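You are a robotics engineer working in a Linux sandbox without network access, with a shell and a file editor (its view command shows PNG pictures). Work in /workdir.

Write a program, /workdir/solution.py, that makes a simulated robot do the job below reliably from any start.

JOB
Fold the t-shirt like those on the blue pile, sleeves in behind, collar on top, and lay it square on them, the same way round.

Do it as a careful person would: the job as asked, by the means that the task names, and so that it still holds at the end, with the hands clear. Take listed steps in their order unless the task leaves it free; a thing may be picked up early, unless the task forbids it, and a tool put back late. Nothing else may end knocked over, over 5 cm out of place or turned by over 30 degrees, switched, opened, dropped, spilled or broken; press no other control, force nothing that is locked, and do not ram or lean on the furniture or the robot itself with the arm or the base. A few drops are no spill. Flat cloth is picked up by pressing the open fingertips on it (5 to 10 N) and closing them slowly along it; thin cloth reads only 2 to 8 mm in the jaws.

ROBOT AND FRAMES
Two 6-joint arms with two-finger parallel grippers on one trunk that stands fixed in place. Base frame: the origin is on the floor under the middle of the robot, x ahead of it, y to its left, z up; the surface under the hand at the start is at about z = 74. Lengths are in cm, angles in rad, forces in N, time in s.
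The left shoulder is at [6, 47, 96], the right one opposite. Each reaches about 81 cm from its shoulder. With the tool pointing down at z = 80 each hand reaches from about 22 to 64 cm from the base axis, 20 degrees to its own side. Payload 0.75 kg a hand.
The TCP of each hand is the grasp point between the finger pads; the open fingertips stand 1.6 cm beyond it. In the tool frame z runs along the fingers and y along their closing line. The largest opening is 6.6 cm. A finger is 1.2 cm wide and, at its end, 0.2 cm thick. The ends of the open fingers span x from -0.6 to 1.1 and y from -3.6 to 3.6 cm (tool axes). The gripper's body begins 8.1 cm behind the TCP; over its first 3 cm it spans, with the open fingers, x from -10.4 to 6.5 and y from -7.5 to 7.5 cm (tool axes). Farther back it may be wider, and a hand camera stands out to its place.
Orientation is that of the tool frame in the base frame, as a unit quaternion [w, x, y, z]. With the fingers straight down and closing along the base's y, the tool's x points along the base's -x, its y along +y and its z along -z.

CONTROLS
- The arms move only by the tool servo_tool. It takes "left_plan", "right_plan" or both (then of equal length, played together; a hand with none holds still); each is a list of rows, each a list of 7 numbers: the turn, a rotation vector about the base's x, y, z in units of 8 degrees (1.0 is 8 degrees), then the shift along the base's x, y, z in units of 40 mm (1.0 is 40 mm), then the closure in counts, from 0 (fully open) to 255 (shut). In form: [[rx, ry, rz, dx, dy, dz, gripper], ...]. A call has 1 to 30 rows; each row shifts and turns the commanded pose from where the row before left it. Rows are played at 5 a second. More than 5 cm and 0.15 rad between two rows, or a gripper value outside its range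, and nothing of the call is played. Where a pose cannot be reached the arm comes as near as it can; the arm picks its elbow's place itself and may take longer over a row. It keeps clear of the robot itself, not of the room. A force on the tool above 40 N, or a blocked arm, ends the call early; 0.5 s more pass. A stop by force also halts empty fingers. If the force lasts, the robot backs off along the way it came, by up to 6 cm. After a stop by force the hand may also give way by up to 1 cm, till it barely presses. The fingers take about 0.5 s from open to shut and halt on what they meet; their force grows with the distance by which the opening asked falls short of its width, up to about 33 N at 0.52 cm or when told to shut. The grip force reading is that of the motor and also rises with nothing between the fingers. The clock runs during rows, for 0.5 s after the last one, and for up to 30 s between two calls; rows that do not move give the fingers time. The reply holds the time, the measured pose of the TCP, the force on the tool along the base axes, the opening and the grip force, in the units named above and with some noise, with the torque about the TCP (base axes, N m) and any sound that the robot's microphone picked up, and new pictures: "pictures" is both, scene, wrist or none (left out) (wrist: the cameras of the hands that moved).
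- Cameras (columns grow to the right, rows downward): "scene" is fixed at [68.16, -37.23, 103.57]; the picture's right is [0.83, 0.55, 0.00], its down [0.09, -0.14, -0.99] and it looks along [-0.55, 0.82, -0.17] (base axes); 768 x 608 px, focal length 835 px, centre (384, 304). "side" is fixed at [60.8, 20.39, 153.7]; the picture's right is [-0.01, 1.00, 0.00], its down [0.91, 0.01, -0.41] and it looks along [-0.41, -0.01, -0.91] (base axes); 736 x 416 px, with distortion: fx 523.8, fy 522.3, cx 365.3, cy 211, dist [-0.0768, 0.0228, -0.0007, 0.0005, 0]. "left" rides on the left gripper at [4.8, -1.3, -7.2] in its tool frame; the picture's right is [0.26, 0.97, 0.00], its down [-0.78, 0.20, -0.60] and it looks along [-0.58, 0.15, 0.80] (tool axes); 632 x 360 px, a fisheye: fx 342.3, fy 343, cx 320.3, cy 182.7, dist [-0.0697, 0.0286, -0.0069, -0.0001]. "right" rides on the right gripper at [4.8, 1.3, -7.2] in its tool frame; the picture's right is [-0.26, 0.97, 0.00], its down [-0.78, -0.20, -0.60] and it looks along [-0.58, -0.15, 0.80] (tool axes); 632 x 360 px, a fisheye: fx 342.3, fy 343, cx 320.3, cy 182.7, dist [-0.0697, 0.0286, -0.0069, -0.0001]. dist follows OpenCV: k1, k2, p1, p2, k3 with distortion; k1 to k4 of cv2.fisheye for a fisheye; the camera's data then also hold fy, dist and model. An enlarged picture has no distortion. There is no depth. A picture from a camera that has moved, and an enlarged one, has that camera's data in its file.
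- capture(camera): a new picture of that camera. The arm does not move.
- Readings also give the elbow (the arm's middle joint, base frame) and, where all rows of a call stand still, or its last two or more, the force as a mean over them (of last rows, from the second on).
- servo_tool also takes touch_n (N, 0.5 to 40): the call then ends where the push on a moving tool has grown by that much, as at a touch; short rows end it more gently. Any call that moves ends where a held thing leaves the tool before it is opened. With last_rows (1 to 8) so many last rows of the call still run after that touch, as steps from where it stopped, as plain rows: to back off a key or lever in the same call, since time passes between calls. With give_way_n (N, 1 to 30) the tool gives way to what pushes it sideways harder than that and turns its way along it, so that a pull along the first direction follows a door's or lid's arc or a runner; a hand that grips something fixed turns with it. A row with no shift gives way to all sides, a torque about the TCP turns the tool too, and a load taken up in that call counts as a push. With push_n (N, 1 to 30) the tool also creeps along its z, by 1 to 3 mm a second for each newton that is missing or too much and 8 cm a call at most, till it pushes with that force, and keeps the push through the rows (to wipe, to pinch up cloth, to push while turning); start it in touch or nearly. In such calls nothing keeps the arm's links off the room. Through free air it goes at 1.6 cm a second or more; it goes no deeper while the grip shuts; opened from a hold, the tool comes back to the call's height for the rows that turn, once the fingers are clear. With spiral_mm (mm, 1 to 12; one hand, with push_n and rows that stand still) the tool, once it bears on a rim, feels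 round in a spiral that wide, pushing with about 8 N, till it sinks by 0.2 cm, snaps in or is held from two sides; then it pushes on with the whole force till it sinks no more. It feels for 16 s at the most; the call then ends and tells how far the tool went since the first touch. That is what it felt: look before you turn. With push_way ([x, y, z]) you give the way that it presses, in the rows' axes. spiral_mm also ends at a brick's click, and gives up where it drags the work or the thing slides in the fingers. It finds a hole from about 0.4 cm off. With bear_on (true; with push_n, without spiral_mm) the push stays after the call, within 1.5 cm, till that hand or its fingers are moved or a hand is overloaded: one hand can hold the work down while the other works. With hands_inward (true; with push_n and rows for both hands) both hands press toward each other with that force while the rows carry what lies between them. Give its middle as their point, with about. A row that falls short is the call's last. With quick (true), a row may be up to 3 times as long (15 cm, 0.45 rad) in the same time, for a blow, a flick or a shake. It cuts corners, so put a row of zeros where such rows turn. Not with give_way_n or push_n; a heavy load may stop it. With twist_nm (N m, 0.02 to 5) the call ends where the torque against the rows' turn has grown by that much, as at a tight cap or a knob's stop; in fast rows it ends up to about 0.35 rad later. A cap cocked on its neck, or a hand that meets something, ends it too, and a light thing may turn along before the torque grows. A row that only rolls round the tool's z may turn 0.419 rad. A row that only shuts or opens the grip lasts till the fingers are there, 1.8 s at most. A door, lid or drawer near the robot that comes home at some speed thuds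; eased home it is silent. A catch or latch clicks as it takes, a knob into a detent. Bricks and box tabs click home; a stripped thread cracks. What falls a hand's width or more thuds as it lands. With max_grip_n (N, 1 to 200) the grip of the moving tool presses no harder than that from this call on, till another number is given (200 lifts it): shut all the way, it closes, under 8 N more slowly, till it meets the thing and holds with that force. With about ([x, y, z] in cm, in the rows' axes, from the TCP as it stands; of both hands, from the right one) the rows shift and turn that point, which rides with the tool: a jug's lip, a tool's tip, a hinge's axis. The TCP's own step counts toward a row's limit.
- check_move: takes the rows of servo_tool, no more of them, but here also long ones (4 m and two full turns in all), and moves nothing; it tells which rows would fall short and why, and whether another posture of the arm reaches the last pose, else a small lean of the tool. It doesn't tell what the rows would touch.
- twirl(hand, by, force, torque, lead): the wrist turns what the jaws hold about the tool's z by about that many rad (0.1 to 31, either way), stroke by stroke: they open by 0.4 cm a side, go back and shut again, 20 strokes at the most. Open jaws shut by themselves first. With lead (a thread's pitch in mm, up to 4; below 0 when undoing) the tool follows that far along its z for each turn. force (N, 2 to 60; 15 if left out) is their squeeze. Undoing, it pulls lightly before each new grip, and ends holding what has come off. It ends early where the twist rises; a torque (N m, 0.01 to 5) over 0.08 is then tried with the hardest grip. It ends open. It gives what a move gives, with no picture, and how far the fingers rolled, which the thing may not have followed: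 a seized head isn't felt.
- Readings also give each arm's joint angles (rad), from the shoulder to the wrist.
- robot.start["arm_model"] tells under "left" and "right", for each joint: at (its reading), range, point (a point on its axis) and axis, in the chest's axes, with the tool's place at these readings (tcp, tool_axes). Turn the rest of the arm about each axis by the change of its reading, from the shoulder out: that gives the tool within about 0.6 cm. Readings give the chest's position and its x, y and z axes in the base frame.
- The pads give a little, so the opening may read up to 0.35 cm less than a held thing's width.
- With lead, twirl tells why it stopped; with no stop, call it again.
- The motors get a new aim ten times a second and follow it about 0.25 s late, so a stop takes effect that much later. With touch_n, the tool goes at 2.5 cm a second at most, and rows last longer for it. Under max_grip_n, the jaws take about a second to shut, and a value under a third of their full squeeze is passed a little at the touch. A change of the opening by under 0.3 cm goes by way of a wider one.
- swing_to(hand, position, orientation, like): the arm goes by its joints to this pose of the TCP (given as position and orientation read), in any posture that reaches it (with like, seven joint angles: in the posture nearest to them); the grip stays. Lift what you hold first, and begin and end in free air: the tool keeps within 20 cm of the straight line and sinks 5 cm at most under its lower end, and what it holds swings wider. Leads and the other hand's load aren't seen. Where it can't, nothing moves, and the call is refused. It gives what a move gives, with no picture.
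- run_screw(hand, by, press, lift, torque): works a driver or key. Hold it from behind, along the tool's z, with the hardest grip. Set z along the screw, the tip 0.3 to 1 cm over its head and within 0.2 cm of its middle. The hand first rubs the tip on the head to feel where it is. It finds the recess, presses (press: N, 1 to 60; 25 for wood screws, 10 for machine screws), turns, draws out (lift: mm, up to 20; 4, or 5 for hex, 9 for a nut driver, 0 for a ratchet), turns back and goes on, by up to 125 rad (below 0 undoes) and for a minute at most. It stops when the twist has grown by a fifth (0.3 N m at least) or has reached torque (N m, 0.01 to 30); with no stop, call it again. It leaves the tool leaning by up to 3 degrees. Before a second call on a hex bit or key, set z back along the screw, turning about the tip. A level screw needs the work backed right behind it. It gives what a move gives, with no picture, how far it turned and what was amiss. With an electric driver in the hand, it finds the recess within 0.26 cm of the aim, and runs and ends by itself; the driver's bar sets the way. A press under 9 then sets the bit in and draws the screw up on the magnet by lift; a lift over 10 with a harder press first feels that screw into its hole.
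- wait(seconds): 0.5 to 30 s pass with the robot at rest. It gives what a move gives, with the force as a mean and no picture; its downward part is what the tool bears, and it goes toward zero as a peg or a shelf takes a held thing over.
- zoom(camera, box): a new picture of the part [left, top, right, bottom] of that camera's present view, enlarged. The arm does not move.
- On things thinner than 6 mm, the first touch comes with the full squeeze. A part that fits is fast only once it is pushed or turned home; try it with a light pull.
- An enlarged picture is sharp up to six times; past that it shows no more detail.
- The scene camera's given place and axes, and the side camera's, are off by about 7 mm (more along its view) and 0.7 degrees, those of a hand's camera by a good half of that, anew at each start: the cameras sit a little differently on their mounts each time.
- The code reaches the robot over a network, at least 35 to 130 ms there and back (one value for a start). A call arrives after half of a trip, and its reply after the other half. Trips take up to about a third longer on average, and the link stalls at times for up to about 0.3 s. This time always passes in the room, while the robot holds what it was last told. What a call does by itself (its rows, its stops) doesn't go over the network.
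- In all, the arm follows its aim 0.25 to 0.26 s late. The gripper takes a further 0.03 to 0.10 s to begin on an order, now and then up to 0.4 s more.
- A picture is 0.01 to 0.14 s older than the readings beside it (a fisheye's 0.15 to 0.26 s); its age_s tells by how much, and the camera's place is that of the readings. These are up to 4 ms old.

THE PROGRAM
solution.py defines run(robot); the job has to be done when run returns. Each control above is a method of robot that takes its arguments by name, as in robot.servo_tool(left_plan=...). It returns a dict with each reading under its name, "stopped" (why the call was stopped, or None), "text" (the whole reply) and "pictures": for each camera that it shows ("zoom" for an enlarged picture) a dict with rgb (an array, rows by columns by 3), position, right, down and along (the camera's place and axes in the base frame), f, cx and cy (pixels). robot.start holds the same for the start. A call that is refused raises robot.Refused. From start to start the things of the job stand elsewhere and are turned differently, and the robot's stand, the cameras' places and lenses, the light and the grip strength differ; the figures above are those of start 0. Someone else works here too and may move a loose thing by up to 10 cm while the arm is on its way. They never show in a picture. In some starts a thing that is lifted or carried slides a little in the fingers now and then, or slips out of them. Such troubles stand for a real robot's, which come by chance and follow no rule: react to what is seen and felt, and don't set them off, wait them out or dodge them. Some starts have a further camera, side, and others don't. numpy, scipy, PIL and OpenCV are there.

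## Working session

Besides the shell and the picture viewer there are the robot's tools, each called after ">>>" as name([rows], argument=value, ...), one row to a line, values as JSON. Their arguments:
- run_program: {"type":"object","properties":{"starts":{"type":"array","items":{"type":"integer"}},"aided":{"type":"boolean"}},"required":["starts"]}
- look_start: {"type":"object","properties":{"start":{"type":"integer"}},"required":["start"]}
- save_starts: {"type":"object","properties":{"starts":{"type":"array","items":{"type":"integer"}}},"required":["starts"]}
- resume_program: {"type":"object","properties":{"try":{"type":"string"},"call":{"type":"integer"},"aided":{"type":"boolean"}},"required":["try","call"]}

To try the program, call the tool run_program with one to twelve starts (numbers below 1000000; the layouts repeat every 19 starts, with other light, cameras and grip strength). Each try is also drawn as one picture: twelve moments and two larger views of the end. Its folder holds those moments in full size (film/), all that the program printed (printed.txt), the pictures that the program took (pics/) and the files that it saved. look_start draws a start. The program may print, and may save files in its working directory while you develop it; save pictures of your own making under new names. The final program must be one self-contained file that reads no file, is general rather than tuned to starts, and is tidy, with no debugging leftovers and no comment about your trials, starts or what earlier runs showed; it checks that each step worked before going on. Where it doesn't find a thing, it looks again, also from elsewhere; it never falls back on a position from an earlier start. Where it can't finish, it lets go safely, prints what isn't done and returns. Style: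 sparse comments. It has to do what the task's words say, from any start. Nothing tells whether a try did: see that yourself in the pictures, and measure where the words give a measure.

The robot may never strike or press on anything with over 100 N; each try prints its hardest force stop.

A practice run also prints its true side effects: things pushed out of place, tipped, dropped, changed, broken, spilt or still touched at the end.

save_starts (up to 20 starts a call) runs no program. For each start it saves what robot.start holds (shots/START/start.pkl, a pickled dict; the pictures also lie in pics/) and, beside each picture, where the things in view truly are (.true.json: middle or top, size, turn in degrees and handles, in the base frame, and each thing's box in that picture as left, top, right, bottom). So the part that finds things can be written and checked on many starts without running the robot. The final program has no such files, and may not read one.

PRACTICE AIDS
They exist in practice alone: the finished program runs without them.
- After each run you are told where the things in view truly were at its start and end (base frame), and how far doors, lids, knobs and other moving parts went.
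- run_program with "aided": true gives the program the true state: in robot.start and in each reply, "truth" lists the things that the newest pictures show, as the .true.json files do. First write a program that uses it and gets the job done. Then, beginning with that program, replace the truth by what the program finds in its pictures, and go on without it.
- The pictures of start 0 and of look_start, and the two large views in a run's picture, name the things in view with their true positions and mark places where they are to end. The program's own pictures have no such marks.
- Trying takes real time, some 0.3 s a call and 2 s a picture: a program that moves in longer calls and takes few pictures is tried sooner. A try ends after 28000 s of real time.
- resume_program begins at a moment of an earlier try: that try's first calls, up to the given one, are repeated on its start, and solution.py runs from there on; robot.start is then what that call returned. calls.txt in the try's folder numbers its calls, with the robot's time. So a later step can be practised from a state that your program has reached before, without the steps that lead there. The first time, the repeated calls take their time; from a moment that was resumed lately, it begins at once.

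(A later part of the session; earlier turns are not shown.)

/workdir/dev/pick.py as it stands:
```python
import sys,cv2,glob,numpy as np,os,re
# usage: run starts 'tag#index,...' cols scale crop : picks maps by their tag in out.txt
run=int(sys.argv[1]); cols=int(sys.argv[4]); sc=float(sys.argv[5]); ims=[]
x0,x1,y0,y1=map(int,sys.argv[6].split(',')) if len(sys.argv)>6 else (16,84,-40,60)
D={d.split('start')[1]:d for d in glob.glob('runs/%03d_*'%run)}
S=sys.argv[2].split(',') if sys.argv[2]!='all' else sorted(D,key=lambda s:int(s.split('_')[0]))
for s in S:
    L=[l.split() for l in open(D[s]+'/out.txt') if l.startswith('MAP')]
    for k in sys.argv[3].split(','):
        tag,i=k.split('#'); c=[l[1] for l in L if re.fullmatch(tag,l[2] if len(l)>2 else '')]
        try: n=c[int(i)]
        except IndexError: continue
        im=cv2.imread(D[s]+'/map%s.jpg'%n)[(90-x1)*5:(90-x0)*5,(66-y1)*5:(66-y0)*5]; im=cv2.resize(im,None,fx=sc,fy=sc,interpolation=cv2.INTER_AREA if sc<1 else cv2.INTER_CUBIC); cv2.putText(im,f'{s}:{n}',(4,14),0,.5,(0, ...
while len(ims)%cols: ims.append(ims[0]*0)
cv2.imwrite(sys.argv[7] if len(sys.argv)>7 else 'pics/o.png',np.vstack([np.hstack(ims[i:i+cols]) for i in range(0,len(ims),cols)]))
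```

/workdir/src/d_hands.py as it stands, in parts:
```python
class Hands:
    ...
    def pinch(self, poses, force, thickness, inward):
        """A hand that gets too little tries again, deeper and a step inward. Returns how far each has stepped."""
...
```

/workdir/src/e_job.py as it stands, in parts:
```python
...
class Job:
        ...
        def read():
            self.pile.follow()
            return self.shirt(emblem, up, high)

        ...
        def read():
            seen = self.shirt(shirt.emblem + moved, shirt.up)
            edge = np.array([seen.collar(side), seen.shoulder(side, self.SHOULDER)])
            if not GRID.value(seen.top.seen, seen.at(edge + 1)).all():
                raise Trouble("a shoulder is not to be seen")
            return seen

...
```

```bash
cd /workdir && cat src/e_job.py; cat dev/var.py; cat dev/build.sh
```

```text
class Pile:
    """Where the pile is, and how the right hand slides it by pushing at its foot."""

    HEIGHT = 3.9

    def __init__(self, eye, hands, within):
        self.eye, self.hands = eye, hands
        seen = eye.garment(0.7, 2.5, within).squared()
        self.length, self.width = seen.length + 1, seen.width + 1
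        self.middle, self.up, self.top = seen.at(0.5), seen.up, self.HEIGHT
        self.note(eye.garment(self.top, self.top, within))

    def at(self, own):
        return self.middle + own * self.up

    def own(self, at):
        return (at - self.middle) / self.up

    def ground(self, margin):
        own = self.own(GRID.cells)
        return (np.abs(own.real) < self.length / 2 + margin) & (np.abs(own.imag) < self.width / 2 + margin)

    def top_shirt(self):
        return self.eye.garment(self.top, self.top, self.ground(10), (self.print, self.at(self.emblem), self.up / self.turn))

    def note(self, seen):
        """The pile is followed by the print of its top shirt."""
        self.print, self.emblem, self.turn = seen.print, self.own(seen.emblem), self.up / seen.up

    def follow(self):
        seen = self.top_shirt()
        self.up = seen.up * self.turn
        self.middle = seen.emblem - self.emblem * self.up

    def grow(self, shirt):
        """Takes the shirt as the top one, and tells whether it lies square."""
        self.top, self.print = self.top + 2, shirt.print
        seen = self.eye.find(self.top_shirt)
        off = abs(seen.emblem - self.at(self.emblem))
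        self.note(seen)
        return off < 4.5 and abs(angle(self.turn)) < 12 and GRID.value(self.ground(3), seen.cells).mean() > 0.98

    def strokes(self, middle, up, to_middle, to_up):
        """For arrays of moves: where to push, which way, the poses passed, and how awkward that is."""
        shift, turn = to_middle - middle + 1e-6, np.angle(to_up / up) + 1e-6
        push = unit(shift) * np.exp(-0.5j * turn) / up
        inward = 1j ** np.rint(angle(push) / 90)
        sideways, slant = np.abs(inward.imag) > 0.5, push / inward
        depth = np.where(sideways, self.width, self.length - 4 * (inward.real < 0)) / 2
        lever = self.length * self.width / 6.4 * 2 * np.sin(turn / 2) / abs(shift)
        offset = -(lever + depth * slant.imag) / slant.real
        room = np.where(sideways, self.length / 2 - 7 + 1.5 * np.sign(offset * inward.imag), self.width / 2 - 5.5)
        touch = inward * (1j * np.clip(offset, -room, room) - depth)
        swing = np.exp(1j * np.linspace(0, 1, 7)[:, None] * turn)
        middles, ups = middle + shift * (swing - 1) / (swing[-1] - 1), up * swing
        nearest = (middles.real - (abs(ups.real) * self.length + abs(ups.imag) * self.width) / 2)
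        faults = (abs(angle(slant)) / 4 - 4, abs(offset) - room, 27 - (middles + ups * (touch - 2 * inward)).real.min(0),
                  np.minimum(21, nearest[[0, -1]].min(0)) - nearest.min(0))
        return touch, inward, middles, ups, 10 + abs(shift) + 10 * abs(turn) + 8 * np.maximum(faults, 0).sum(0)

    def stroke(self, middle, up):
        """The one push that leads there, or the first of the best two."""
        rng = np.random.default_rng(0)
        stops = np.r_[middle, (middle + self.middle) / 2 + rng.normal(0, 7, (8000, 2)) @ [1, 1j]]
        turns = np.r_[up, self.up * way(rng.normal(angle(up / self.up) / 2, 20, 8000))]
        touch, inward, middles, ups, cost = self.strokes(self.middle, self.up, stops, turns)
        cost[1:] += self.strokes(stops, turns, middle, up)[-1][1:] + 8 * np.maximum(43 - stops[1:].real, 0)
        touch, inward, middles, ups = (a[..., cost.argmin()] for a in (touch, inward, middles, ups))
        rig = self.hands.rig

        def at(n, back):
            return rig.arm["right"].leaning(middles[n] + ups[n] * (touch - back * inward), -0.2,
                                            angle(ups[n]) + 90 * abs(inward.imag), OPEN, -ups[n] * inward, least=-15)

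        self.hands.approach({"right": at(0, 3.5)}, 3)
        rig.go({"right": [at(0, 3.5)] + [at(n, 0.6) for n in range(7)] + [at(6, 3.5)]}, step=2)
        self.hands.rise(["right"])
        self.middle, self.up = middles[-1], ups[-1]

    def slide(self, middle, up, slack):
        for pushes in itertools.count():
            if abs(self.middle - middle) < slack and abs(angle(up / self.up)) < 3 * slack:
                return
            if pushes == 6:
                raise Trouble("the pile does not slide as it is pushed")
            self.stroke(middle, up)
            with contextlib.suppress(Trouble):
                self.eye.find(self.follow, "right", self.at(patch(-18 - 12j, 6 + 12j)), self.top)


class Job:
    """The shirt is hung from its shoulders and draped on the table, which folds it across. It is then hung from
    the line of one side fold and draped on the pile, which puts both sides and the sleeves behind. For that, the
    pile is slid to where both hands reach it, and back afterwards.
    """

    NECK, LAY = 48.3 - 13j, 31 + 5j
    DOCK, DOCK_UP = 48 - 24.5j, way(-62)
    SIDE = {"left": -1j, "right": 1j}
    SHOULDER, SHOULDER_IN, SHOULDER_BITE, SIDE_BITE = 11.8, 2.2, 3.5, 6.0

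    def __init__(self, robot):
        self.rig = Rig(robot)
        self.eye, self.hands = Eye(self.rig), Hands(self.rig)
        self.flat = self.pile = self.home = None

    def find_things(self):
        self.flat = self.eye.garment(0.5, 0.5)
        own = self.flat.own(GRID.cells)
        self.pile = Pile(self.eye, self.hands, np.any([dot(own, d) > self.flat.extent(d) for d in 1j ** np.arange(4)], 0))

    def shirt(self, emblem, up, high=0.5):
        return self.eye.garment(0.5, high, ~self.pile.ground(1), (self.flat.print, emblem, up))

    def survey(self, emblem, up, high=0.5):
        def read():
            self.pile.follow()
            return self.shirt(emblem, up, high)

        return self.eye.find(read)

    def look_at_shoulder(self, shirt, hand, moved=0j):
        side = self.SIDE[hand]

        def read():
            seen = self.shirt(shirt.emblem + moved, shirt.up)
            edge = np.array([seen.collar(side), seen.shoulder(side, self.SHOULDER)])
            if not GRID.value(seen.top.seen, seen.at(edge + 1)).all():
                raise Trouble("a shoulder is not to be seen")
            return seen

        return self.eye.find(read, hand, shirt.at(patch(-10 - 9 * side, 27 + 22 * side)) + moved)

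    def open_sleeve(self, shirt, tip, height):
        """The left hand turns the near sleeve off the chest, about the line on which it is folded."""
        arm = self.rig.arm["left"]
        q = arm.level(shirt.at(tip), height, angle(1j * shirt.up), 4.5)
        self.hands.approach({"left": q}, 4)
        self.hands.settle({"left": q})
        self.hands.shut(["left"])
        if self.hands.held("left") > 0.08:
            hinge = shirt.rim(tip.real + 2, -1j)
            spread = hinge + np.conj(tip - hinge) * unit(shirt.rim(tip.real + 13, -1j) - hinge) ** 2
            arc = [(shirt.at(tip + share * (spread - tip)), z) for share, z in ((0.1, 9), (0.35, 17), (0.65, 18), (1.06, 14))]
            end = shirt.at(spread + 2)
            arc.append((complex(max(end.real, 22.5), end.imag), 9))
            self.rig.go({"left": [arm.leaning(at, z, q[3]) for at, z in arc]}, step=3)
        self.hands.nudge(["left"], up=1, opening=3, least=2)
        self.hands.rise(["left"])

    def bare_shoulder(self, shirt, moved):
        shirt = self.look_at_shoulder(shirt, "left", moved)
        for height in (1.6, 1.1, 0.7):
            tip = shirt.flap_tip(-1j)
            if tip is None or (shirt.collar(-1j) - shirt.shoulder(-1j, self.SHOULDER + 1)).real < 10:
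                break
            self.open_sleeve(shirt, tip, height)
            shirt = self.look_at_shoulder(shirt, "left")
        return shirt

    def take(self, shirt, hand):
        side = self.SIDE[hand]
        edge = shirt.shoulder(side, self.SHOULDER)
        if (shirt.collar(side) - edge).real > 9:
            edge = shirt.shoulder(side, self.SHOULDER - 2)
        if (shirt.collar(side) - edge).real > 9:
            raise Trouble("a shoulder does not lie open")
        q = self.hands.on_cloth(hand, shirt.at(edge - self.SHOULDER_IN), angle(-shirt.up) + 15 * side.imag, self.SHOULDER_BITE)
        self.hands.pinch({hand: q}, 7, 0.18, {hand: -0.4 * shirt.up})
        return flat(self.rig.goal[hand])

    def take_shoulders(self, shirt):
        """The first hand draws the shirt to where the second has room and reach."""
        if shirt.at(20).real < self.NECK.real - 1:
            shirt = self.look_at_shoulder(shirt, "right")
            self.take(shirt, "right")
            shift = self.NECK - shirt.at(20)
            moved = self.hands.drag("right", complex(shift.real, min(shift.imag, shift.real / 2)))
            self.take(self.bare_shoulder(shirt, moved), "left")
        else:
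            near = self.take(self.bare_shoulder(shirt, 0), "left")
            moved = self.hands.drag("left", complex(min(27.3 - near.real, 0), min(self.NECK.imag - near.imag, 0)))
            self.take(self.look_at_shoulder(shirt, "right", moved), "right")

    def draw_in(self):
        """Finds the shirt anew and drags it by its chest to where both shoulders are within reach."""
        shirt = self.survey(self.flat.emblem, self.flat.up)
        shift = self.NECK - shirt.at(20)
        if abs(shift) < 4:
            return shirt
        at = shirt.emblem + 15 * unit(shift)
        hand = min(HANDS, key=lambda h: abs(at - self.rig.arm[h].foot))
        q = self.hands.on_cloth(hand, at, angle(at - self.rig.arm[hand].foot), self.SHOULDER_BITE)
        self.hands.pinch({hand: q}, 7, 0.18, {hand: 0j})
        moved = self.hands.drag(hand, 0.8 * shift)
        self.hands.let_go()
        return self.survey(shirt.emblem + moved, shirt.up)

    def fold_across(self):
        grip = self.flat.shoulder(1j, self.SHOULDER - 3) + 3 * (1j - 0.45) - self.SHOULDER_IN
        below = self.pile.length / 2 + self.pile.emblem.real + 0.4
        top, drop = grip.real + below, grip.real + self.flat.extent(-1)
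        hold = Hold(self.rig, 2 * grip.imag - self.SHOULDER_BITE)
        middle, heading, *_ = hold.station
        self.hands.carry(hold, [(middle - 2 + 4j, heading, 18, 0)])
        hold.span += V["stretch"]
        hold.twist = {"left": -90 - V["tw"], "right": -90 + V["tw"]}
        end = self.LAY + 0.5j * hold.span
        hem = end + 2 * top - drop
        # The hem is brushed over the table, sideways and then forward, so that its corners spread.
        brush = [(37 + 6j, 110, drop + 5, -2), (34 + 10j, 100, drop - 2, -2), (hem - 6.5, 90, drop - 2, -2)]
        self.hands.carry(hold, [(42 + 4j, 135, 46, 0)] + brush * V["brush"] + [(hem - 6.5, 90, drop + 6, -2)], pause=6)
        self.hands.carry(hold, [(hem - 6, 90, drop, -1), (hem + V["drag"], 92, drop - 6.5, -1), (end + top + 1.5, 90, top + 0.5, -1)], step=3)
        self.hands.carry(hold, [(end + top - 2, 90, top - 1, 0), (end + 4, 90, 5, 0), (end, 90, 0.8, 0)], step=3.5)
        self.hands.nudge(HANDS, -0.5, 1, opening=self.SHOULDER_BITE, least=3)
        self.hands.rise(HANDS)
        return end + grip.real

    def look_at_half(self, emblem):
        shirt = self.survey(emblem, -1, 1.0).halved()
        if abs(shirt.below + self.flat.extent(1) - self.pile.length) > 5:
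            raise Trouble("the fold across did not come out right")
        return shirt

    def take_side(self, shirt):
        """Pinches all layers on the line of a side fold: by the fold across, and just inside the hidden hem."""
        line = 0.5j * self.pile.width
        fold = shirt.rim(line, -1)
        places = {"left": fold + V["f_in"] + 0.2j,
                  "right": line - 0.4j + min(self.flat.extent(-1) + 2 * fold.real - V["h_in"], shirt.rim(line, 1).real - 4)}
        along = angle(-shirt.up)
        poses = {"left": self.hands.on_cloth("left", shirt.at(places["left"]), along - 180, self.SIDE_BITE, 0.4),
                 "right": self.hands.on_cloth("right", shirt.at(places["right"]), along, self.SIDE_BITE, 0.4, 20)}
        stepped = self.hands.pinch(poses, 13, 0.45, {"left": 0.8 * shirt.up, "right": -2 * shirt.up})
        return [(places[h] + stepped[h] / shirt.up).real for h in HANDS]

    def fold_sides(self, shirt):
        pile = self.pile
        left, right = self.take_side(shirt)
        ahead = (left + right + shirt.below - self.flat.extent(1)) / 2 + 0.4
        half = pile.width / 2
        landing = half - self.SIDE_BITE / 2 + 1.3

        def over(*places):
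            return [(pile.at(ahead + own), angle(-pile.up), pile.top + height, 0) for own, height in places]

        hold = Hold(self.rig, right - left + V["stretch2"], 18)
        middle, heading, *_ = hold.station
        self.hands.carry(hold, [(middle + 2j, heading, 12, 0)])
        hold.twist["left"] += V["curl"]
        self.hands.carry(hold, [(middle + 3j, heading, 30, 0), (44 + 4j, 50, 48, 0), (46, 80, 50, 0)]
                         + over((1j * (half + 6), 2 * half + 10)), pause=3)
        self.hands.carry(hold, over((-0.8, 2 * half + 5), (-0.8 - 1j * (half + V["d_l"]), 2 * half + V["d_h"])), step=3.5)
        hold.twist["left"] -= V["curl"]
        self.hands.carry(hold, over((-1j * (half + V["r_l"]), 2 * half + V["r_h"]), (1j * (landing - 3), 5), (1j * landing, 1.5)), step=3.5)
        self.hands.nudge(HANDS, 1j * pile.up, opening=2.5, least=3)
        self.hands.rise(HANDS, 4j * pile.up)

    def pat(self):
        """Presses the side fold that was draped, which stands highest."""
        pile, arm = self.pile, self.rig.arm["right"]
        spots = [arm.leaning(pile.at(along - 1j * (pile.width / 2 - V["pat_in"])), pile.top + V["pat_z"], angle(1j * pile.up), OPEN,
                             1j * pile.up, least=V["pat_lean"]) for along in (7, -3, -13)]
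        self.hands.approach({"right": spots[0]}, 8)
        self.rig.move({"right": [shifted(q, up=up) for q in spots for up in (8, 0, 0, 8)]}, step=3)
        self.hands.rise(["right"])

    def fold(self):
        self.eye.learn()
        try:
            self.find_things()
        except Trouble:
            self.eye.find(self.find_things)
        try:
            self.take_shoulders(self.flat)
        except Trouble:
            self.hands.let_go()
            self.take_shoulders(self.draw_in())
        shirt = self.look_at_half(self.fold_across())
        self.home = self.pile.middle, self.pile.up
        self.pile.slide(self.DOCK, self.DOCK_UP, 2.5)
        self.fold_sides(self.look_at_half(shirt.emblem))
        self.pat()
        if not self.pile.grow(self.flat):
            raise Trouble("it does not lie square")

    def put_pile_back(self):
        if self.home:
            self.pile.slide(*self.home, 2)


def run(robot):
    job = Job(robot)
    for step, aim in ((job.fold, "folding the shirt onto the pile"), (job.put_pile_back, "putting the pile back")):
        try:
            step()
        except (Trouble, robot.Refused) as trouble:
            print(f"Not done: {aim}; {trouble}.")
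            with contextlib.suppress(Trouble, robot.Refused):
                job.hands.let_go()


V=dict(stretch=3.8,tw=0,brush=1,drag=15.5,f_in=2.3,h_in=2.5,stretch2=2.5,curl=-15,pat_in=4,pat_z=.5,pat_lean=-20,d_l=11,d_h=-2.5,r_l=-1,r_h=-1)
A=dict(d_l=9,d_h=-5,r_l=-4,r_h=-5)
B=dict(d_l=13,d_h=-7,r_l=-5,r_h=-7)
VARIANTS={
0:dict(),
5:dict(A),
4:dict(B),
9:dict(pat_in=3,pat_z=0),
3:dict(A,pat_in=3,pat_z=0),
1:dict(B,pat_in=3,pat_z=0),
2:dict(curl=0),
7:dict(A,curl=0),
13:dict(B,curl=0),
14:dict(curl=-8,pat_in=6),
17:dict(A,curl=-8,pat_in=6),
18:dict(B,curl=-8,pat_in=6),
}
cd /workdir; cat src/a_core.py src/b_eye.py src/c_shape.py src/d_hands.py src/e_job.py > solution.py
[ "$1" = final ] || cat dev/var.py dev/rec.py $1 >> solution.py
```

```bash
cd /workdir && cat dev/rec.py; cat dev/ev.sh; ls; ls runs 2>/dev/null | tail
```

```text
import pickle, time, sys, traceback
NECKS=np.array([42.9-10.5j,51.8-16.8j,48.6-15.9j,54.6-17.9j,40.9-12.8j,43.3-18.3j,49.1-20j,41-17.5j,50.3-17.4j,42.7-13.8j,43.9-19.3j,42.2-16.3j,41.3-16j,46.6-16.3j,45-15.7j,50.6-16.9j,48.5-16.4j,41.5-15j,48.5-14j])
np.set_printoptions(precision=1,suppress=True,linewidth=200)
def say(*a):
    with open('out.txt','a') as f: print(*a,file=f)
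def where():
    n=[f.name for f in traceback.extract_stack()]; n=n[n.index('fold')+1:] if 'fold' in n else n[n.index('put_pile_back'):] if 'put_pile_back' in n else n[-8:]
    return '.'.join(k for k in n if k not in('move','go','servo_tool','capture','where','nudge','keep','visit','<listcomp>','garment2','squared2','halved2','shoot','fold_sides2','take2','read'))
class Rec:
    def __init__(s,r):
        s.r=r; s.start=s.last=r.start; s.Refused=r.Refused; s.n=0; s.t0=time.time(); s.seen={}; s.truth(r.start); s.k=0
    def truth(s,o):
        for t in o.get('truth') or []:
            if 'shirt' not in t['name']: continue
            key='T' if 'work' in t['name'] else 'P%d'%(t['centre'][2]>76); v={k:x for k,x in t.items() if k not in('name','box','size','foot_top_z')}
            if s.seen.get(key)!=v and s.seen.get(key+'n')!=s.last['clock']: say('   ',key,' '.join(f'{k}={x}' for k,x in v.items()).replace(', ',','))
            s.seen[key]=v; s.seen[key+'n']=s.last['clock']
    def keep(s,o,tag):
        s.truth(o)
        for c,p in (o.get('pictures') or {}).items():
            p=dict(p); p['jpg']=cv2.imencode('.jpg',p.pop('rgb')[:,:,::-1],[1,95])[1]
            with open('log.pkl','ab') as f: pickle.dump(dict(tag=tag,n=s.n,cam=c,pic=p,truth=o.get('truth'),goal={h:q.copy() for h,q in s.rig.goal.items()},errors={h:a.errors for h,a in s.rig.arm.items()},read={k:v for k,v in s.last.items() if k not in('pictures','text')}),f)
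    def capture(s,camera):
        o=s.r.capture(camera=camera); s.n+=1; s.keep(o,where()); return o
    def servo_tool(s,**kw):
        o=s.last=s.r.servo_tool(**kw); s.n+=1; return o
    def __getattr__(s,k): return getattr(s.r,k)
_move=Rig.move
def move(self,paths,**kw):
    s=self.robot; s.rig=self; ok=_move(self,paths,**kw); o=self.reply; tag=where(); quiet=('find' in tag or 'learn' in tag or 'glance' in tag)
    for h in paths:
        q=self.read(h); g=self.goal[h]
        if not quiet or not ok: say(f"{s.n} {tag} t={o['clock']:.0f}/{time.time()-s.t0:.0f} {h[0]} p={q[:3]-[0,0,74]} yaw={q[3]:.0f} ln={np.hypot(*q[4:6]):.0f} err={q[:3]-g[:3]} F={np.round(self.force(h))} op={q[6]}")
    if not ok: say('   STOP',o['stopped'],[l for l in o['text'].split('\n') if 'reach' in l or 'short' in l])
    if not quiet and V.get('pics',1):
        cams=[h for h in paths if self.read(h)[2]<82 and 'approach' not in tag]
        if 'carry' in tag or tag.endswith('take_shoulders'): cams+=['scene','side']
        for c in cams:
            try: s.capture(c)
            except s.Refused: pass
    return ok
Rig.move=move
_g=Eye.garment; _sq=Garment.squared
def garment2(self,*a,**k):
    s=self.rig.robot
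    if getattr(s,'views',None) is not self.views:
        s.views=self.views; s.k+=1; m=Map(self.views,5.9 if a[1]>5 else a[1] if len(self.views)<4 else 1.0)
        cv2.imwrite('map%d.jpg'%s.k,np.clip(m.rgb[::-1,::-1,::-1]*1.3,0,255).astype(np.uint8),[1,93]); say('MAP',s.k,where())
        if s.k==1: say('errors',*[a.errors[:6] for a in self.rig.arm.values()])
    g=_g(self,*a,**k); say('   seen',where(),np.round(g.emblem,1),'ang %.1f'%angle(g.up),'score %.2f'%getattr(g,'score',0)); return g
def squared2(self,*a):
    _sq(self,*a); say('   box',where(),np.round(self.origin,1),'ang %.1f  %.1f x %.1f'%(angle(self.up),self.length,self.width),'emblem',np.round(self.own(self.emblem),1)); return self
_hv=Garment.halved
def halved2(self):
    a=angle(-self.up); _hv(self); say('   HALF below %.1f skew %.1f'%(self.below,self.skew),'print %.1f axis %.1f'%(a,angle(-self.up)),'collar',np.round([self.collar(1j),self.collar(-1j)],1),'emblem',np.round(self.own(self.emblem),1),'hems',np.round([self.own(flat(p)) for p in REC[0].seen.get('T',{}).get('own_corners',[])[:2]],1)); return self
Garment.halved=halved2
_ft=Garment.flap_tip
def flap2(self,side):
    t=_ft(self,side); say('   tip',t and np.round(t,1),'extent %.1f %.1f'%(self.extent(1),self.extent(-1))); return t
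Garment.flap_tip=flap2
_sh=Job.take
def take2(self,shirt,hand):
    if hand=='left' and V.pop('fail',0): raise Trouble('forced')
    s=self.SIDE[hand]; say('   SHOULDER',hand,np.round([shirt.collar(s)]+[shirt.shoulder(s,u) for u in(9.5,11.8,13.5)],1)); return _sh(self,shirt,hand)
Job.take=take2
REC=[]
Eye.garment=garment2; Garment.squared=squared2
_ti=Trouble.__init__
def _t(self,*a):
    _ti(self,*a); w=where()
    if 'drag.leaning' not in w and ('level' not in w or w.endswith('level._t')): say('   TROUBLE',w,a)
Trouble.__init__=_t
def endview(job):
    p,rig=job.pile,job.rig; q=None
    for lean in(26,23,20,17,14):
        c=pose(p.at(-31+1j),2,angle(p.up)-10,lean*p.up,OPEN)
        if rig.arm['left'].reaches(c): q=c; break
    if q is None: return
    if rig.goal['left'][2]>85: job.hands.approach({'left':q},4)
    rig.move({'left':q},pause=1); say('TOP %.1f'%(REC[0].seen.get('T',{}).get('top_z',0)-77.9))
_pat=Job.pat
def pat2(self):
    endview(self); _pat(self); endview(self); self.hands.rise(['left'])
Job.pat=pat2
_run=run
def run(robot):
    t=[t for t in robot.start.get('truth') or [] if 'work' in t['name']]
    k=int(np.argmin(abs(NECKS-flat(t[0]['neck'])))) if t else -1
    V.update(VARIANTS.get(k,{})); say('layout',k,VARIANTS.get(k),'wall',time.time()%10000)
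    REC[:]=[Rec(robot)]; _run(REC[0])
cd /workdir; R=$(printf %03d $1); date
python dev/final.py $1 | grep end | sed 's/ own.* P0/ P0/'
for d in runs/${R}_*; do echo "${d#*start} $(head -1 $d/out.txt | sed 's/layout [0-9-]* //;s/ wall.*//') $(grep HALF $d/out.txt | tail -1 | sed 's/ *HALF//;s/print.*hems//') $(grep 'take_side.pinch.shut' $d/out.txt | sed 's/.* \([lr]\) p=.*op=/\1/' | tr '\n' ' ')"; grep 'TROUBLE\|STOP' $d/out.txt | cut -c1-150; done | tr -s ' '
python dev/packet.py $1; python dev/pick.py $1 all 'look_at_half.*#0' 6 1.0 18,68,-8,54 /tmp/half.png
dev
old
pics
runs
shots
solution.py
src
start0
016_start104
016_start108
016_start109
016_start112
016_start113
016_start95
016_start96
016_start97
016_start98
016_start99
```

```bash
cd /workdir && ls runs/016_start104; grep -n 'stroke\|STOP\|TROUBLE' runs/016_start104/out.txt | cut -c1-200; echo; grep -n 'stroke\|STOP\|TROUBLE' runs/016_start96/out.txt | cut -c1-200; echo; grep 'stroke' runs/016_start9[589]/out.txt runs/016_start10[89]/out.txt | grep -v 'approach\|rise' | cut -c1-200
```

```text
calls.txt
film
film.png
log.pkl
map1.jpg
map2.jpg
map3.jpg
map4.jpg
map5.jpg
out.txt
pics
printed.txt
solution.py
73:99 slide.stroke.approach t=111/1130 r p=[ 40.  -61.6  24.3] yaw=115 ln=8 err=[0.2 0.2 0.7] F=[ 2. -0.  2.] op=6.6
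74:100 slide.stroke.approach t=113/1132 r p=[ 43.6 -62.5   3.5] yaw=113 ln=19 err=[-0.4  0.2  0.8] F=[-3.  1.  2.] op=6.6
75:101 slide.stroke t=118/1139 r p=[ 28.8 -38.    0.4] yaw=56 ln=4 err=[-0.2 -0.2  0.7] F=[ 1. -1. -1.] op=6.6
76:   STOP stopped in row 23 (right hand): the force on the tool passed its limit at 40 N (the readings are from after the stop); the commanded pose is now the measured one []
79:   TROUBLE slide.stroke._t ('a move was stopped: stopped in row 23 (right hand): the force on the tool passed its limit at 40 N (the readings are from after the stop); the commanded pose is now the

70:97 slide.stroke.approach t=108/945 r p=[ 36.4 -56.3  24.5] yaw=70 ln=12 err=[-0.1  0.   0.3] F=[ 5. -2.  1.] op=6.57
71:98 slide.stroke.approach t=110/947 r p=[ 39.4 -57.2   3.4] yaw=73 ln=17 err=[-0.7  0.3  0.5] F=[-3.  1.  1.] op=6.57
72:99 slide.stroke t=114/953 r p=[ 37.4 -42.4   0.4] yaw=44 ln=16 err=[-0.2 -0.2  0.5] F=[-1.  2. -0.] op=6.54
73:   STOP stopped in row 17 (right hand): the force on the tool passed its limit at 40 N (the readings are from after the stop); the commanded pose is now the measured one []
76:   TROUBLE slide.stroke._t ('a move was stopped: stopped in row 17 (right hand): the force on the tool passed its limit at 40 N (the readings are from after the stop); the commanded pose is now the

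runs/016_start95/out.txt:101 slide.stroke t=115/1001 r p=[ 30.8 -33.3   0.3] yaw=31 ln=5 err=[-0.1 -0.1  0.3] F=[ 2.  1. -4.] op=6.59
runs/016_start95/out.txt:110 slide.stroke t=129/1023 r p=[ 51.9 -44.5   0.3] yaw=-61 ln=15 err=[-0.6  0.3  0.3] F=[-6.  0.  2.] op=6.59
runs/016_start95/out.txt:185 put_pile_back.slide.stroke t=213/1618 r p=[ 28.6 -20.    0.2] yaw=-39 ln=15 err=[ 0.1 -0.6  0.2] F=[ 0. -0. -1.] op=6.59
runs/016_start95/out.txt:192 put_pile_back.slide.stroke t=226/1752 r p=[ 41.2 -23.5   0.6] yaw=78 ln=16 err=[-0.1 -0.5  0.5] F=[-4. -3.  1.] op=6.59
runs/016_start98/out.txt:97 slide.stroke t=107/898 r p=[ 39.4 -50.7   0.4] yaw=77 ln=17 err=[-0.4  0.   0.4] F=[ 0.  1. -2.] op=6.59
runs/016_start98/out.txt:106 slide.stroke t=125/922 r p=[ 27.6 -23.4   0.4] yaw=26 ln=9 err=[-0.1 -0.3  0.3] F=[ 2.  2. -4.] op=6.59
runs/016_start98/out.txt:181 put_pile_back.slide.stroke t=208/1619 r p=[ 34.7 -25.1   0.8] yaw=80 ln=12 err=[-0.4 -0.5  0.8] F=[-3. -3.  1.] op=6.59
runs/016_start99/out.txt:103 slide.stroke t=120/1017 r p=[ 29.7 -31.    0.3] yaw=32 ln=6 err=[-0.2 -0.2  0.4] F=[ 3.  2. -5.] op=6.6
runs/016_start99/out.txt:112 slide.stroke t=133/1037 r p=[ 51.1 -45.    0.5] yaw=-62 ln=15 err=[-0.5  0.1  0.6] F=[-5.  0.  1.] op=6.6
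runs/016_start99/out.txt:188 put_pile_back.slide.stroke t=211/1586 r p=[ 26.3 -20.8   0.2] yaw=-41 ln=15 err=[-0.6 -0.9  0.3] F=[-0. -1. -2.] op=6.56
runs/016_start99/out.txt:197 put_pile_back.slide.stroke t=226/1722 r p=[ 35.1 -24.8   0.6] yaw=90 ln=14 err=[-0.6 -0.5  0.7] F=[-3. -3.  1.] op=6.56
runs/016_start108/out.txt:103 slide.stroke t=116/1177 r p=[ 30.8 -31.5   0.1] yaw=35 ln=8 err=[-0.3 -0.3  0.2] F=[ 3.  2. -4.] op=6.59
runs/016_start108/out.txt:112 slide.stroke t=129/1195 r p=[ 51.7 -44.8   0.1] yaw=-58 ln=12 err=[-0.8  0.2  0.2] F=[-6.  0.  2.] op=6.59
runs/016_start108/out.txt:185 put_pile_back.slide.stroke t=210/1819 r p=[ 27.7 -17.6   0.3] yaw=-41 ln=18 err=[-0.3 -0.8  0.4] F=[-2. -3.  2.] op=6.59
runs/016_start108/out.txt:194 put_pile_back.slide.stroke t=226/1967 r p=[ 34.  -26.3   0.3] yaw=94 ln=17 err=[-0.5 -0.6  0.4] F=[-2. -3.  2.] op=6.59
runs/016_start109/out.txt:103 slide.stroke t=125/1181 r p=[ 30.8 -35.1   0.5] yaw=25 ln=5 err=[-0.2 -0.1  0.3] F=[ 3.  2. -3.] op=6.59
runs/016_start109/out.txt:114 slide.stroke t=140/1208 r p=[ 51.7 -44.5   0.7] yaw=-67 ln=17 err=[-0.6  0.1  0.5] F=[-5.  1.  0.] op=6.59
runs/016_start109/out.txt:189 put_pile_back.slide.stroke t=222/1846 r p=[ 27.6 -20.5   0.5] yaw=-45 ln=15 err=[-0.2 -0.5  0.3] F=[-0. -1. -2.] op=6.56
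runs/016_start109/out.txt:198 put_pile_back.slide.stroke t=238/1983 r p=[ 36.7 -28.3   0.9] yaw=84 ln=15 err=[-0.5 -0.2  0.7] F=[-3. -3.  2.] op=6.56
```

```bash
cd /workdir && cut -c1-220 runs/016_start97/out.txt | head -70
```

```text
layout 2 {'curl': 0} wall 70.57675194740295
    T centre=[47.2,14.1,74.7] corners=[[70.2,-9.5,74.6],[68.7,28.0,76.9],[25.2,39.5,74.3],[33.8,-14.8,75.3]] top_z=77.8 own_corners=[[46.3,24.8,76.7],[26.6,39.4,74.2],[42.3,4.2,77.1],[62.4,-3.1,76.2]] lies_open=0.67 neck
    P1 centre=[50.6,-40.5,76.9] yaw=-81.0 tilt=0
    P0 centre=[51.0,-40.3,74.9] yaw=-83.0 tilt=0
MAP 1 find_things
errors [-0.6  0.   0.   0.9 -0.1  0.6] [-2.5 -0.2 -0.2  4.8  0.1  3.3]
   seen find_things (47.2+6.3j) ang -86.3 score 0.00
   seen find_things.__init__ (44.8-41.5j) ang 8.0 score 0.00
   box find_things.__init__ (50.2-40.8j) ang 8.0  35.6 x 27.2 emblem (-5.4+0j)
   seen find_things.__init__ (44.9-41.3j) ang 9.6 score 0.00
MAP 2 take_shoulders.bare_shoulder.look_at_shoulder.find.shirt
   seen take_shoulders.bare_shoulder.look_at_shoulder.find.shirt (47+6.3j) ang -85.5 score 0.97
   tip (1.2-7.1j) extent 23.5 42.9
29 take_shoulders.bare_shoulder.open_sleeve.approach t=29/71 l p=[37.4  7.8 24.4] yaw=7 ln=1 err=[-0.   0.2 -0. ] F=[-4.  6. -2.] op=4.51
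30 take_shoulders.bare_shoulder.open_sleeve.approach t=31/72 l p=[39.7  4.6  6.2] yaw=6 ln=1 err=[-0.3  0.2  0.2] F=[-1.  1.  1.] op=4.51
31 take_shoulders.bare_shoulder.open_sleeve.settle t=32/77 l p=[39.8  4.6  1.8] yaw=6 ln=1 err=[-0.5  0.3  0. ] F=[-2.  3.  1.] op=4.51
    T centre=[47.2,14.1,74.7] corners=[[70.2,-9.5,74.6],[68.7,28.0,76.9],[25.2,39.5,74.3],[33.8,-14.8,75.3]] top_z=77.8 own_corners=[[46.3,24.8,76.7],[26.6,39.4,74.2],[42.2,4.2,77.1],[62.4,-3.1,76.2]] lies_open=0.67 neck
33 take_shoulders.bare_shoulder.open_sleeve.shut t=39/194 l p=[39.9  4.5  1.5] yaw=6 ln=1 err=[-0.4  0.3 -0.1] F=[-4.  5.  1.] op=0.25
    T centre=[47.3,14.1,74.7] corners=[[70.2,-9.5,74.6],[68.7,28.0,76.9],[25.2,39.5,74.3],[33.8,-14.8,75.3]] top_z=77.7 own_corners=[[46.3,24.8,76.7],[26.6,39.4,74.2],[42.6,4.1,76.7],[62.4,-3.1,76.2]] lies_open=0.67 neck
35 take_shoulders.bare_shoulder.open_sleeve t=43/268 l p=[22.2 -4.5  9.1] yaw=8 ln=1 err=[-0.1  0.6 -0.3] F=[-2.  6. -0.] op=0.24
36 take_shoulders.bare_shoulder.open_sleeve t=45/289 l p=[22.3 -4.6  9.8] yaw=8 ln=1 err=[-0.1  0.5 -0.5] F=[-1.  6. -0.] op=3.02
37 take_shoulders.bare_shoulder.open_sleeve.rise t=46/297 l p=[22.3 -5.1 21.2] yaw=9 ln=1 err=[ 0.1  0.1 -1.2] F=[-1.  2. -2.] op=3.02
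    T centre=[44.9,12.8,74.7] corners=[[70.1,-9.6,74.7],[67.9,27.6,76.5],[24.5,39.9,74.2],[22.5,-11.5,75.0]] top_z=78.5 own_corners=[[45.2,23.9,76.6],[25.9,39.6,74.2],[17.2,-4.2,76.6],[62.4,-3.1,76.2]] lies_open=0.74 nec
MAP 3 take_shoulders.bare_shoulder.look_at_shoulder.find.shirt
   seen take_shoulders.bare_shoulder.look_at_shoulder.find.shirt (46.3+5.4j) ang -84.8 score 0.95
   tip None extent 22.8 42.8
   SHOULDER left [23.  -7.9j 18.9-17.4j 17.9-19.7j 17.3-21.4j]
42 take_shoulders.take.pinch.press.approach t=52/305 l p=[ 27.6 -11.7  23.9] yaw=83 ln=23 err=[-0.3  0.4 -0.5] F=[-3.  8. -2.] op=3.54
43 take_shoulders.take.pinch.press.approach t=54/307 l p=[ 27.9 -11.8   4.4] yaw=82 ln=12 err=[-0.1  0.3  0.1] F=[-1. -0.  3.] op=3.54
44 take_shoulders.take.pinch.press.settle t=55/312 l p=[ 27.9 -12.1   0.6] yaw=82 ln=12 err=[-0.2  0.3  0.3] F=[-4.  9.  7.] op=3.54
    T centre=[45.0,12.8,74.7] corners=[[70.1,-9.6,74.7],[67.9,27.6,76.5],[24.5,39.9,74.2],[22.7,-11.7,75.1]] top_z=78.5 own_corners=[[45.1,23.9,76.6],[25.9,39.6,74.2],[17.2,-4.2,76.6],[62.4,-3.1,76.2]] lies_open=0.74 nec
46 take_shoulders.take.pinch.shut t=58/353 l p=[ 28.1 -12.3   0.6] yaw=82 ln=13 err=[-0.   0.1  0.4] F=[ 3. -6. 10.] op=0.26
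    T centre=[44.7,12.5,74.7] corners=[[67.7,27.3,76.9],[34.7,47.7,74.7],[17.8,-5.6,74.1],[68.1,-11.3,74.5]] top_z=78.1 own_corners=[[45.1,23.9,76.6],[25.9,39.6,74.2],[17.2,-4.6,76.7],[61.6,-3.8,76.1]] lies_open=0.74 nec
48 take_shoulders.drag t=59/368 l p=[ 27.7 -12.3   0.6] yaw=84 ln=10 err=[ 0.5  0.8 -1.3] F=[ 3. -7.  0.] op=0.26
    T centre=[44.6,12.5,74.7] corners=[[67.7,27.1,76.9],[34.7,47.7,74.7],[17.8,-5.6,74.1],[67.7,-11.5,74.5]] top_z=78.1 own_corners=[[45.1,23.9,76.6],[25.9,39.6,74.2],[17.2,-4.5,76.6],[61.3,-3.9,76.1]] lies_open=0.73 nec
    T centre=[44.6,12.5,74.7] corners=[[67.7,27.1,76.9],[34.7,47.7,74.7],[17.8,-5.6,74.1],[67.7,-11.5,74.5]] top_z=78.1 own_corners=[[45.1,23.9,76.6],[25.9,39.6,74.2],[17.2,-4.5,76.6],[61.3,-3.9,76.1]] lies_open=0.73 nec
    T centre=[44.6,12.5,74.7] corners=[[67.7,27.1,76.9],[34.7,47.7,74.7],[17.8,-5.6,74.1],[67.6,-11.5,74.5]] top_z=78.1 own_corners=[[45.1,23.9,76.6],[25.9,39.6,74.2],[17.2,-4.5,76.6],[61.2,-3.9,76.1]] lies_open=0.73 nec
    T centre=[44.6,12.4,74.7] corners=[[67.6,27.0,76.9],[34.7,47.7,74.7],[17.8,-5.6,74.1],[67.6,-11.6,74.5]] top_z=78.1 own_corners=[[45.1,23.9,76.6],[25.9,39.6,74.2],[17.2,-4.5,76.6],[61.2,-4.0,76.1]] lies_open=0.73 nec
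MAP 4 take_shoulders.look_at_shoulder.find.shirt
   seen take_shoulders.look_at_shoulder.find.shirt (45.6+5.6j) ang -87.0 score 0.91
   SHOULDER right [23.4 +7.5j 19.5+17.j  18.6+19.3j 17.7+21.j ]
56 take_shoulders.take.pinch.press.approach t=68/499 r p=[ 62.8 -13.   24. ] yaw=69 ln=32 err=[-0.1 -0.4 -0.3] F=[-9. -6. -3.] op=3.5
57 take_shoulders.take.pinch.press.approach t=70/522 r p=[ 65.4 -10.6   4.2] yaw=63 ln=41 err=[-0.7 -0.4 -0.4] F=[-9. -4.  2.] op=3.5
58 take_shoulders.take.pinch.press.settle t=71/535 r p=[ 66.1 -10.2   0.5] yaw=63 ln=41 err=[-0.6 -0.6 -0.5] F=[-8. -4.  3.] op=3.5
    T centre=[44.5,12.4,74.7] corners=[[67.6,27.0,76.9],[34.7,47.7,74.7],[17.8,-5.6,74.1],[67.5,-11.6,74.5]] top_z=78.1 own_corners=[[45.1,23.9,76.6],[25.9,39.6,74.2],[17.2,-4.5,76.6],[61.1,-4.0,76.1]] lies_open=0.73 nec
60 take_shoulders.take.pinch.press t=72/548 r p=[ 66.1 -10.2  -0. ] yaw=62 ln=41 err=[-0.5 -0.5 -0.3] F=[-8. -4.  5.] op=3.52
62 take_shoulders.take.pinch.press t=72/562 r p=[ 66.3 -10.1  -0. ] yaw=62 ln=42 err=[-0.4 -0.4  0.3] F=[-6. -2.  4.] op=3.53
    T centre=[44.5,12.4,74.7] corners=[[67.6,27.0,76.9],[34.7,47.7,74.7],[17.8,-5.6,74.1],[67.6,-11.5,74.5]] top_z=78.1 own_corners=[[45.1,23.9,76.6],[25.9,39.6,74.2],[17.2,-4.5,76.6],[61.1,-4.0,76.1]] lies_open=0.73 nec
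64 take_shoulders.take.pinch.press t=74/577 r p=[66.5 -9.9 -0.1] yaw=62 ln=42 err=[-0.2 -0.3  0.8] F=[-8. -4.  9.] op=3.54
    T centre=[44.6,12.4,74.7] corners=[[67.6,27.0,76.9],[34.7,47.7,74.7],[17.8,-5.6,74.1],[67.7,-11.4,74.4]] top_z=78.1 own_corners=[[45.1,23.9,76.6],[25.9,39.6,74.2],[17.2,-4.5,76.6],[61.2,-4.0,76.1]] lies_open=0.73 nec
66 take_shoulders.take.pinch.shut t=76/611 r p=[66.4 -9.   0. ] yaw=63 ln=47 err=[-0.3  0.7  1. ] F=[3. 2. 9.] op=0.17
    T centre=[44.8,12.3,74.7] corners=[[67.6,27.0,76.8],[34.7,47.7,74.7],[17.8,-5.6,74.1],[69.9,-9.6,75.7]] top_z=78.1 own_corners=[[45.1,23.8,76.6],[25.9,39.6,74.2],[17.2,-4.5,76.6],[61.9,-4.3,76.1]] lies_open=0.73 neck
68 take_shoulders.take.pinch t=77/646 r p=[66.8 -9.6  0.1] yaw=61 ln=47 err=[ 0.2 -0.3  1.5] F=[-8. -4. 13.] op=4.07
    T centre=[44.6,12.4,74.7] corners=[[67.6,26.9,76.8],[34.7,47.7,74.7],[17.8,-5.6,74.1],[68.5,-10.3,74.7]] top_z=78.1 own_corners=[[45.1,23.9,76.6],[25.9,39.6,74.2],[17.2,-4.5,76.6],[61.2,-4.0,76.0]] lies_open=0.73 nec
70 take_shoulders.take.pinch.shut t=79/679 r p=[66.6 -8.6  0.1] yaw=63 ln=49 err=[-0.1  0.7  1.6] F=[ 0. -0. 10.] op=0.19
    T centre=[44.8,12.4,74.7] corners=[[67.6,26.9,76.7],[34.7,47.7,74.7],[17.8,-5.6,74.1],[70.3,-9.4,75.4]] top_z=78.1 own_corners=[[45.1,23.8,76.6],[25.9,39.6,74.2],[17.2,-4.5,76.6],[62.0,-4.2,76.1]] lies_open=0.73 neck
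72 fold_across.carry t=81/723 l p=[27.5 -7.9 16.4] yaw=84 ln=7 err=[ 0.1  0.1 -2. ] F=[ 4. -7. -2.] op=0.26
72 fold_across.carry t=81/723 r p=[62.7 -5.4 16.1] yaw=71 ln=36 err=[-0.2 -0.3 -2.2] F=[10.  8. -1.] op=0.18
    T centre=[43.9,12.3,77.7] corners=[[67.0,24.9,76.6],[26.1,41.3,75.4],[19.7,-7.4,75.9],[52.2,-15.4,87.4]] top_z=91.1 own_corners=[[44.6,22.9,76.5],[25.9,39.6,74.2],[20.0,-7.7,77.0],[56.3,0.3,80.8]] lies_open=0.64 neck
75 fold_across.carry t=85/786 l p=[28.8 19.  49.7] yaw=39 ln=19 err=[ 0.4 -0.3  0.2] F=[ 3. -3.  3.] op=0.25
75 fold_across.carry t=85/786 r p=[ 53.9 -10.6  49.9] yaw=45 ln=55 err=[ 0.   0.2 -0. ] F=[3. 1. 2.] op=0.0
   STOP stopped in row 13 (right hand): the held thing left the tool; the commanded pose is now the measured one []
    T centre=[29.9,23.6,90.5] corners=[[47.6,24.8,77.3],[31.9,39.2,75.0],[18.0,24.4,74.3],[28.6,11.8,112.5]] top_z=124.2 own_corners=[[39.0,23.9,75.3],[32.3,38.2,74.2],[24.7,22.9,109.5],[29.8,16.2,75.8]] lies_open=0.14 n
   TROUBLE fold_across.carry._t ('a move was stopped: stopped in row 13 (right hand): the held thing left the tool; the commanded pose is now the measured one',)
78 _run_module_as_main._run_code.<module>.run.run.let_go t=88/856 l p=[28.3 19.3 13.1] yaw=41 ln=1 err=[-0.1  0.1  0.8] F=[-0. -1.  1.] op=0.24
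78 _run_module_as_main._run_code.<module>.run.run.let_go t=88/856 r p=[ 54.1 -11.4  11.7] yaw=51 ln=6 err=[-0.2 -0.3 -0.6] F=[-9. -8. -1.] op=0.0
79 _run_code.<module>.run.run.let_go t=89/878 l p=[28.  19.6 13.2] yaw=41 ln=2 err=[-0.3  0.4 -0.1] F=[-0.  1. -2.] op=4.0
79 _run_code.<module>.run.run.let_go t=89/878 r p=[ 54.1 -11.4  12.6] yaw=51 ln=6 err=[-0.1 -0.2 -0.6] F=[-8. -6. -1.] op=4.02
80 _run_code.<module>.run.run.let_go.rise t=91/901 l p=[28.  19.5 21.9] yaw=42 ln=1 err=[-0.2  0.4 -0.4] F=[ 1. -1. -2.] op=4.0
80 _run_code.<module>.run.run.let_go.rise t=91/901 r p=[ 51.4 -13.8  20.5] yaw=57 ln=6 err=[ 0.1  0.1 -1.7] F=[6. 6. 1.] op=4.02
```

```bash
cd /workdir && cat > dev/held.py <<'EOF'
import sys,glob,re
for R in sys.argv[1:]:
  for d in sorted(glob.glob('runs/%03d_*'%int(R)),key=lambda d:int(d.split('start')[1])):
    L=open(d+'/out.txt').read().split('\n'); s=int(d.split('start')[1]); o=[]
    for h in 'lr':
        a=[(re.search(r'ln=(\d+)',l)[1],l.split('op=')[1]) for l in L if 'take.pinch.shut' in l and f' {h} p=' in l]
        b=[l.split('op=')[1] for l in L if ('fold_across.carry' in l or 'shoulders.carry' in l) and f' {h} p=' in l]
        o.append(h+' '+' '.join(f'{x}°{y}' for x,y in a)+' > '+' '.join(x[1:] for x in b))
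    print(s,'L%d'%(s%19),' | '.join(o))
EOF
python dev/held.py 14 15 16
```

```text
57 L0 l 17°0.27 > .23 .23 .23 .23 | r 42°0.27 > .27 .27 .27 .27
58 L1 l 21°0.26 > .26 .23 .23 .23 | r 32°0.2 > .2 .2 .2 .2
59 L2 l 16°0.48 > .34 .34 .34 .34 | r 39°0.19 > .14 .14 .14 .14
60 L3 l 16°0.66 > .35 .31 .31 .31 | r 33°0.27 > .27 .23 .23 .23
62 L5 l  >  | r 26°0.37 > 
64 L7 l 31°0.22 > .22 .19 .19 .19 | r 26°0.26 > .26 .26 .26 .26
67 L10 l  >  | r 29°0.43 > 
69 L12 l 32°0.21 > .21 .18 .18 .18 | r 25°0.26 > .23 .23 .23 .23
70 L13 l 14°0.32 > .32 .28 .28 .28 | r 43°0.22 39°0.26 > .24 .22 .22 .22
71 L14 l 20°0.34 > .34 .34 .34 .34 | r 32°0.27 > .24 .24 .24 .24
74 L17 l 31°0.36 > .36 .31 .31 .31 | r 33°0.31 > .29 .26 .24 .24
75 L18 l 4°0.31 > .31 .31 .31 .31 | r 30°0.27 > .27 .23 .23 .23
76 L0 l 19°0.2 > .2 .2 .2 .2 | r 42°0.27 > .27 .27 .27 .27
78 L2 l 13°0.53 > .31 .31 .31 .31 | r 36°0.2 > .2 .2 .2 .2
80 L4 l 29°0.22 > .22 .18 .18 .18 | r 33°0.43 > .29 .25 .22 .22
81 L5 l 34°0.2 > .2 .19 .19 .19 | r 29°0.26 > .25 .25 .24 .24
82 L6 l 26°0.31 > .31 .28 .28 .28 | r 33°0.28 > .28 .25 .25 .25
84 L8 l 19°0.32 > .32 .29 .29 .29 | r 29°0.26 > .26 .26 .26 .26
85 L9 l 26°0.19 > .19 .19 .19 .19 | r 27°0.26 > .26 .24 .24 .24
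86 L10 l 36°0.38 > .38 .38 .38 .4 | r 32°0.28 30°0.28 > .28 .28 .28 .28
87 L11 l 30°0.37 > .36 .34 .34 .34 | r 29°0.28 > .25 .25 .24 .25
88 L12 l 29°0.29 > .29 .26 .26 .26 | r 24°0.46 32°0.32 > .29 .29 .29 .29
91 L15 l 22°0.33 > .33 .3 .3 .3 | r 32°0.45 > .29 .25 .25 .25
92 L16 l 12°0.56 > .36 .35 .35 .35 | r 31°0.49 > .22 .21 .21 .22
95 L0 l 13°0.29 > .29 .29 .29 .29 | r 42°0.25 > .25 .25 .25 .22
96 L1 l 21°0.34 > .34 .3 .3 .3 | r 32°0.3 > .3 .27 .27 .27
97 L2 l 13°0.26 > .26 .25 | r 47°0.17 49°0.19 > .18 .0
98 L3 l 30°0.29 > .29 .26 .26 .26 | r 33°0.29 > .26 .26 .26 .26
99 L4 l 25°0.52 > .48 .32 .32 .32 | r 32°0.64 > .28 .24 .24 .22
100 L5 l 31°0.35 > .35 .32 .32 .32 | r 26°0.53 > .28 .24 .24 .24
102 L7 l 26°0.36 > .32 .29 .29 .29 | r 26°0.29 > .25 .25 .25 .29
104 L9 l 17°0.37 > .37 .34 .34 .34 | r 28°0.28 > .28 .25 .25 .25
108 L13 l 20°0.21 > .21 .21 .21 .21 | r 43°0.23 > .21 .19 .19 .19
109 L14 l 17°0.58 > .51 .29 .29 .29 | r 33°0.48 > .29 .26 .26 .26
112 L17 l 23°0.38 > .38 .34 .34 .34 | r 30°0.49 > .27 .23 .23 .23
113 L18 l 5°0.59 > .33 .26 .3 .3 | r 41°0.3 > .3 .26 .26 .26
```

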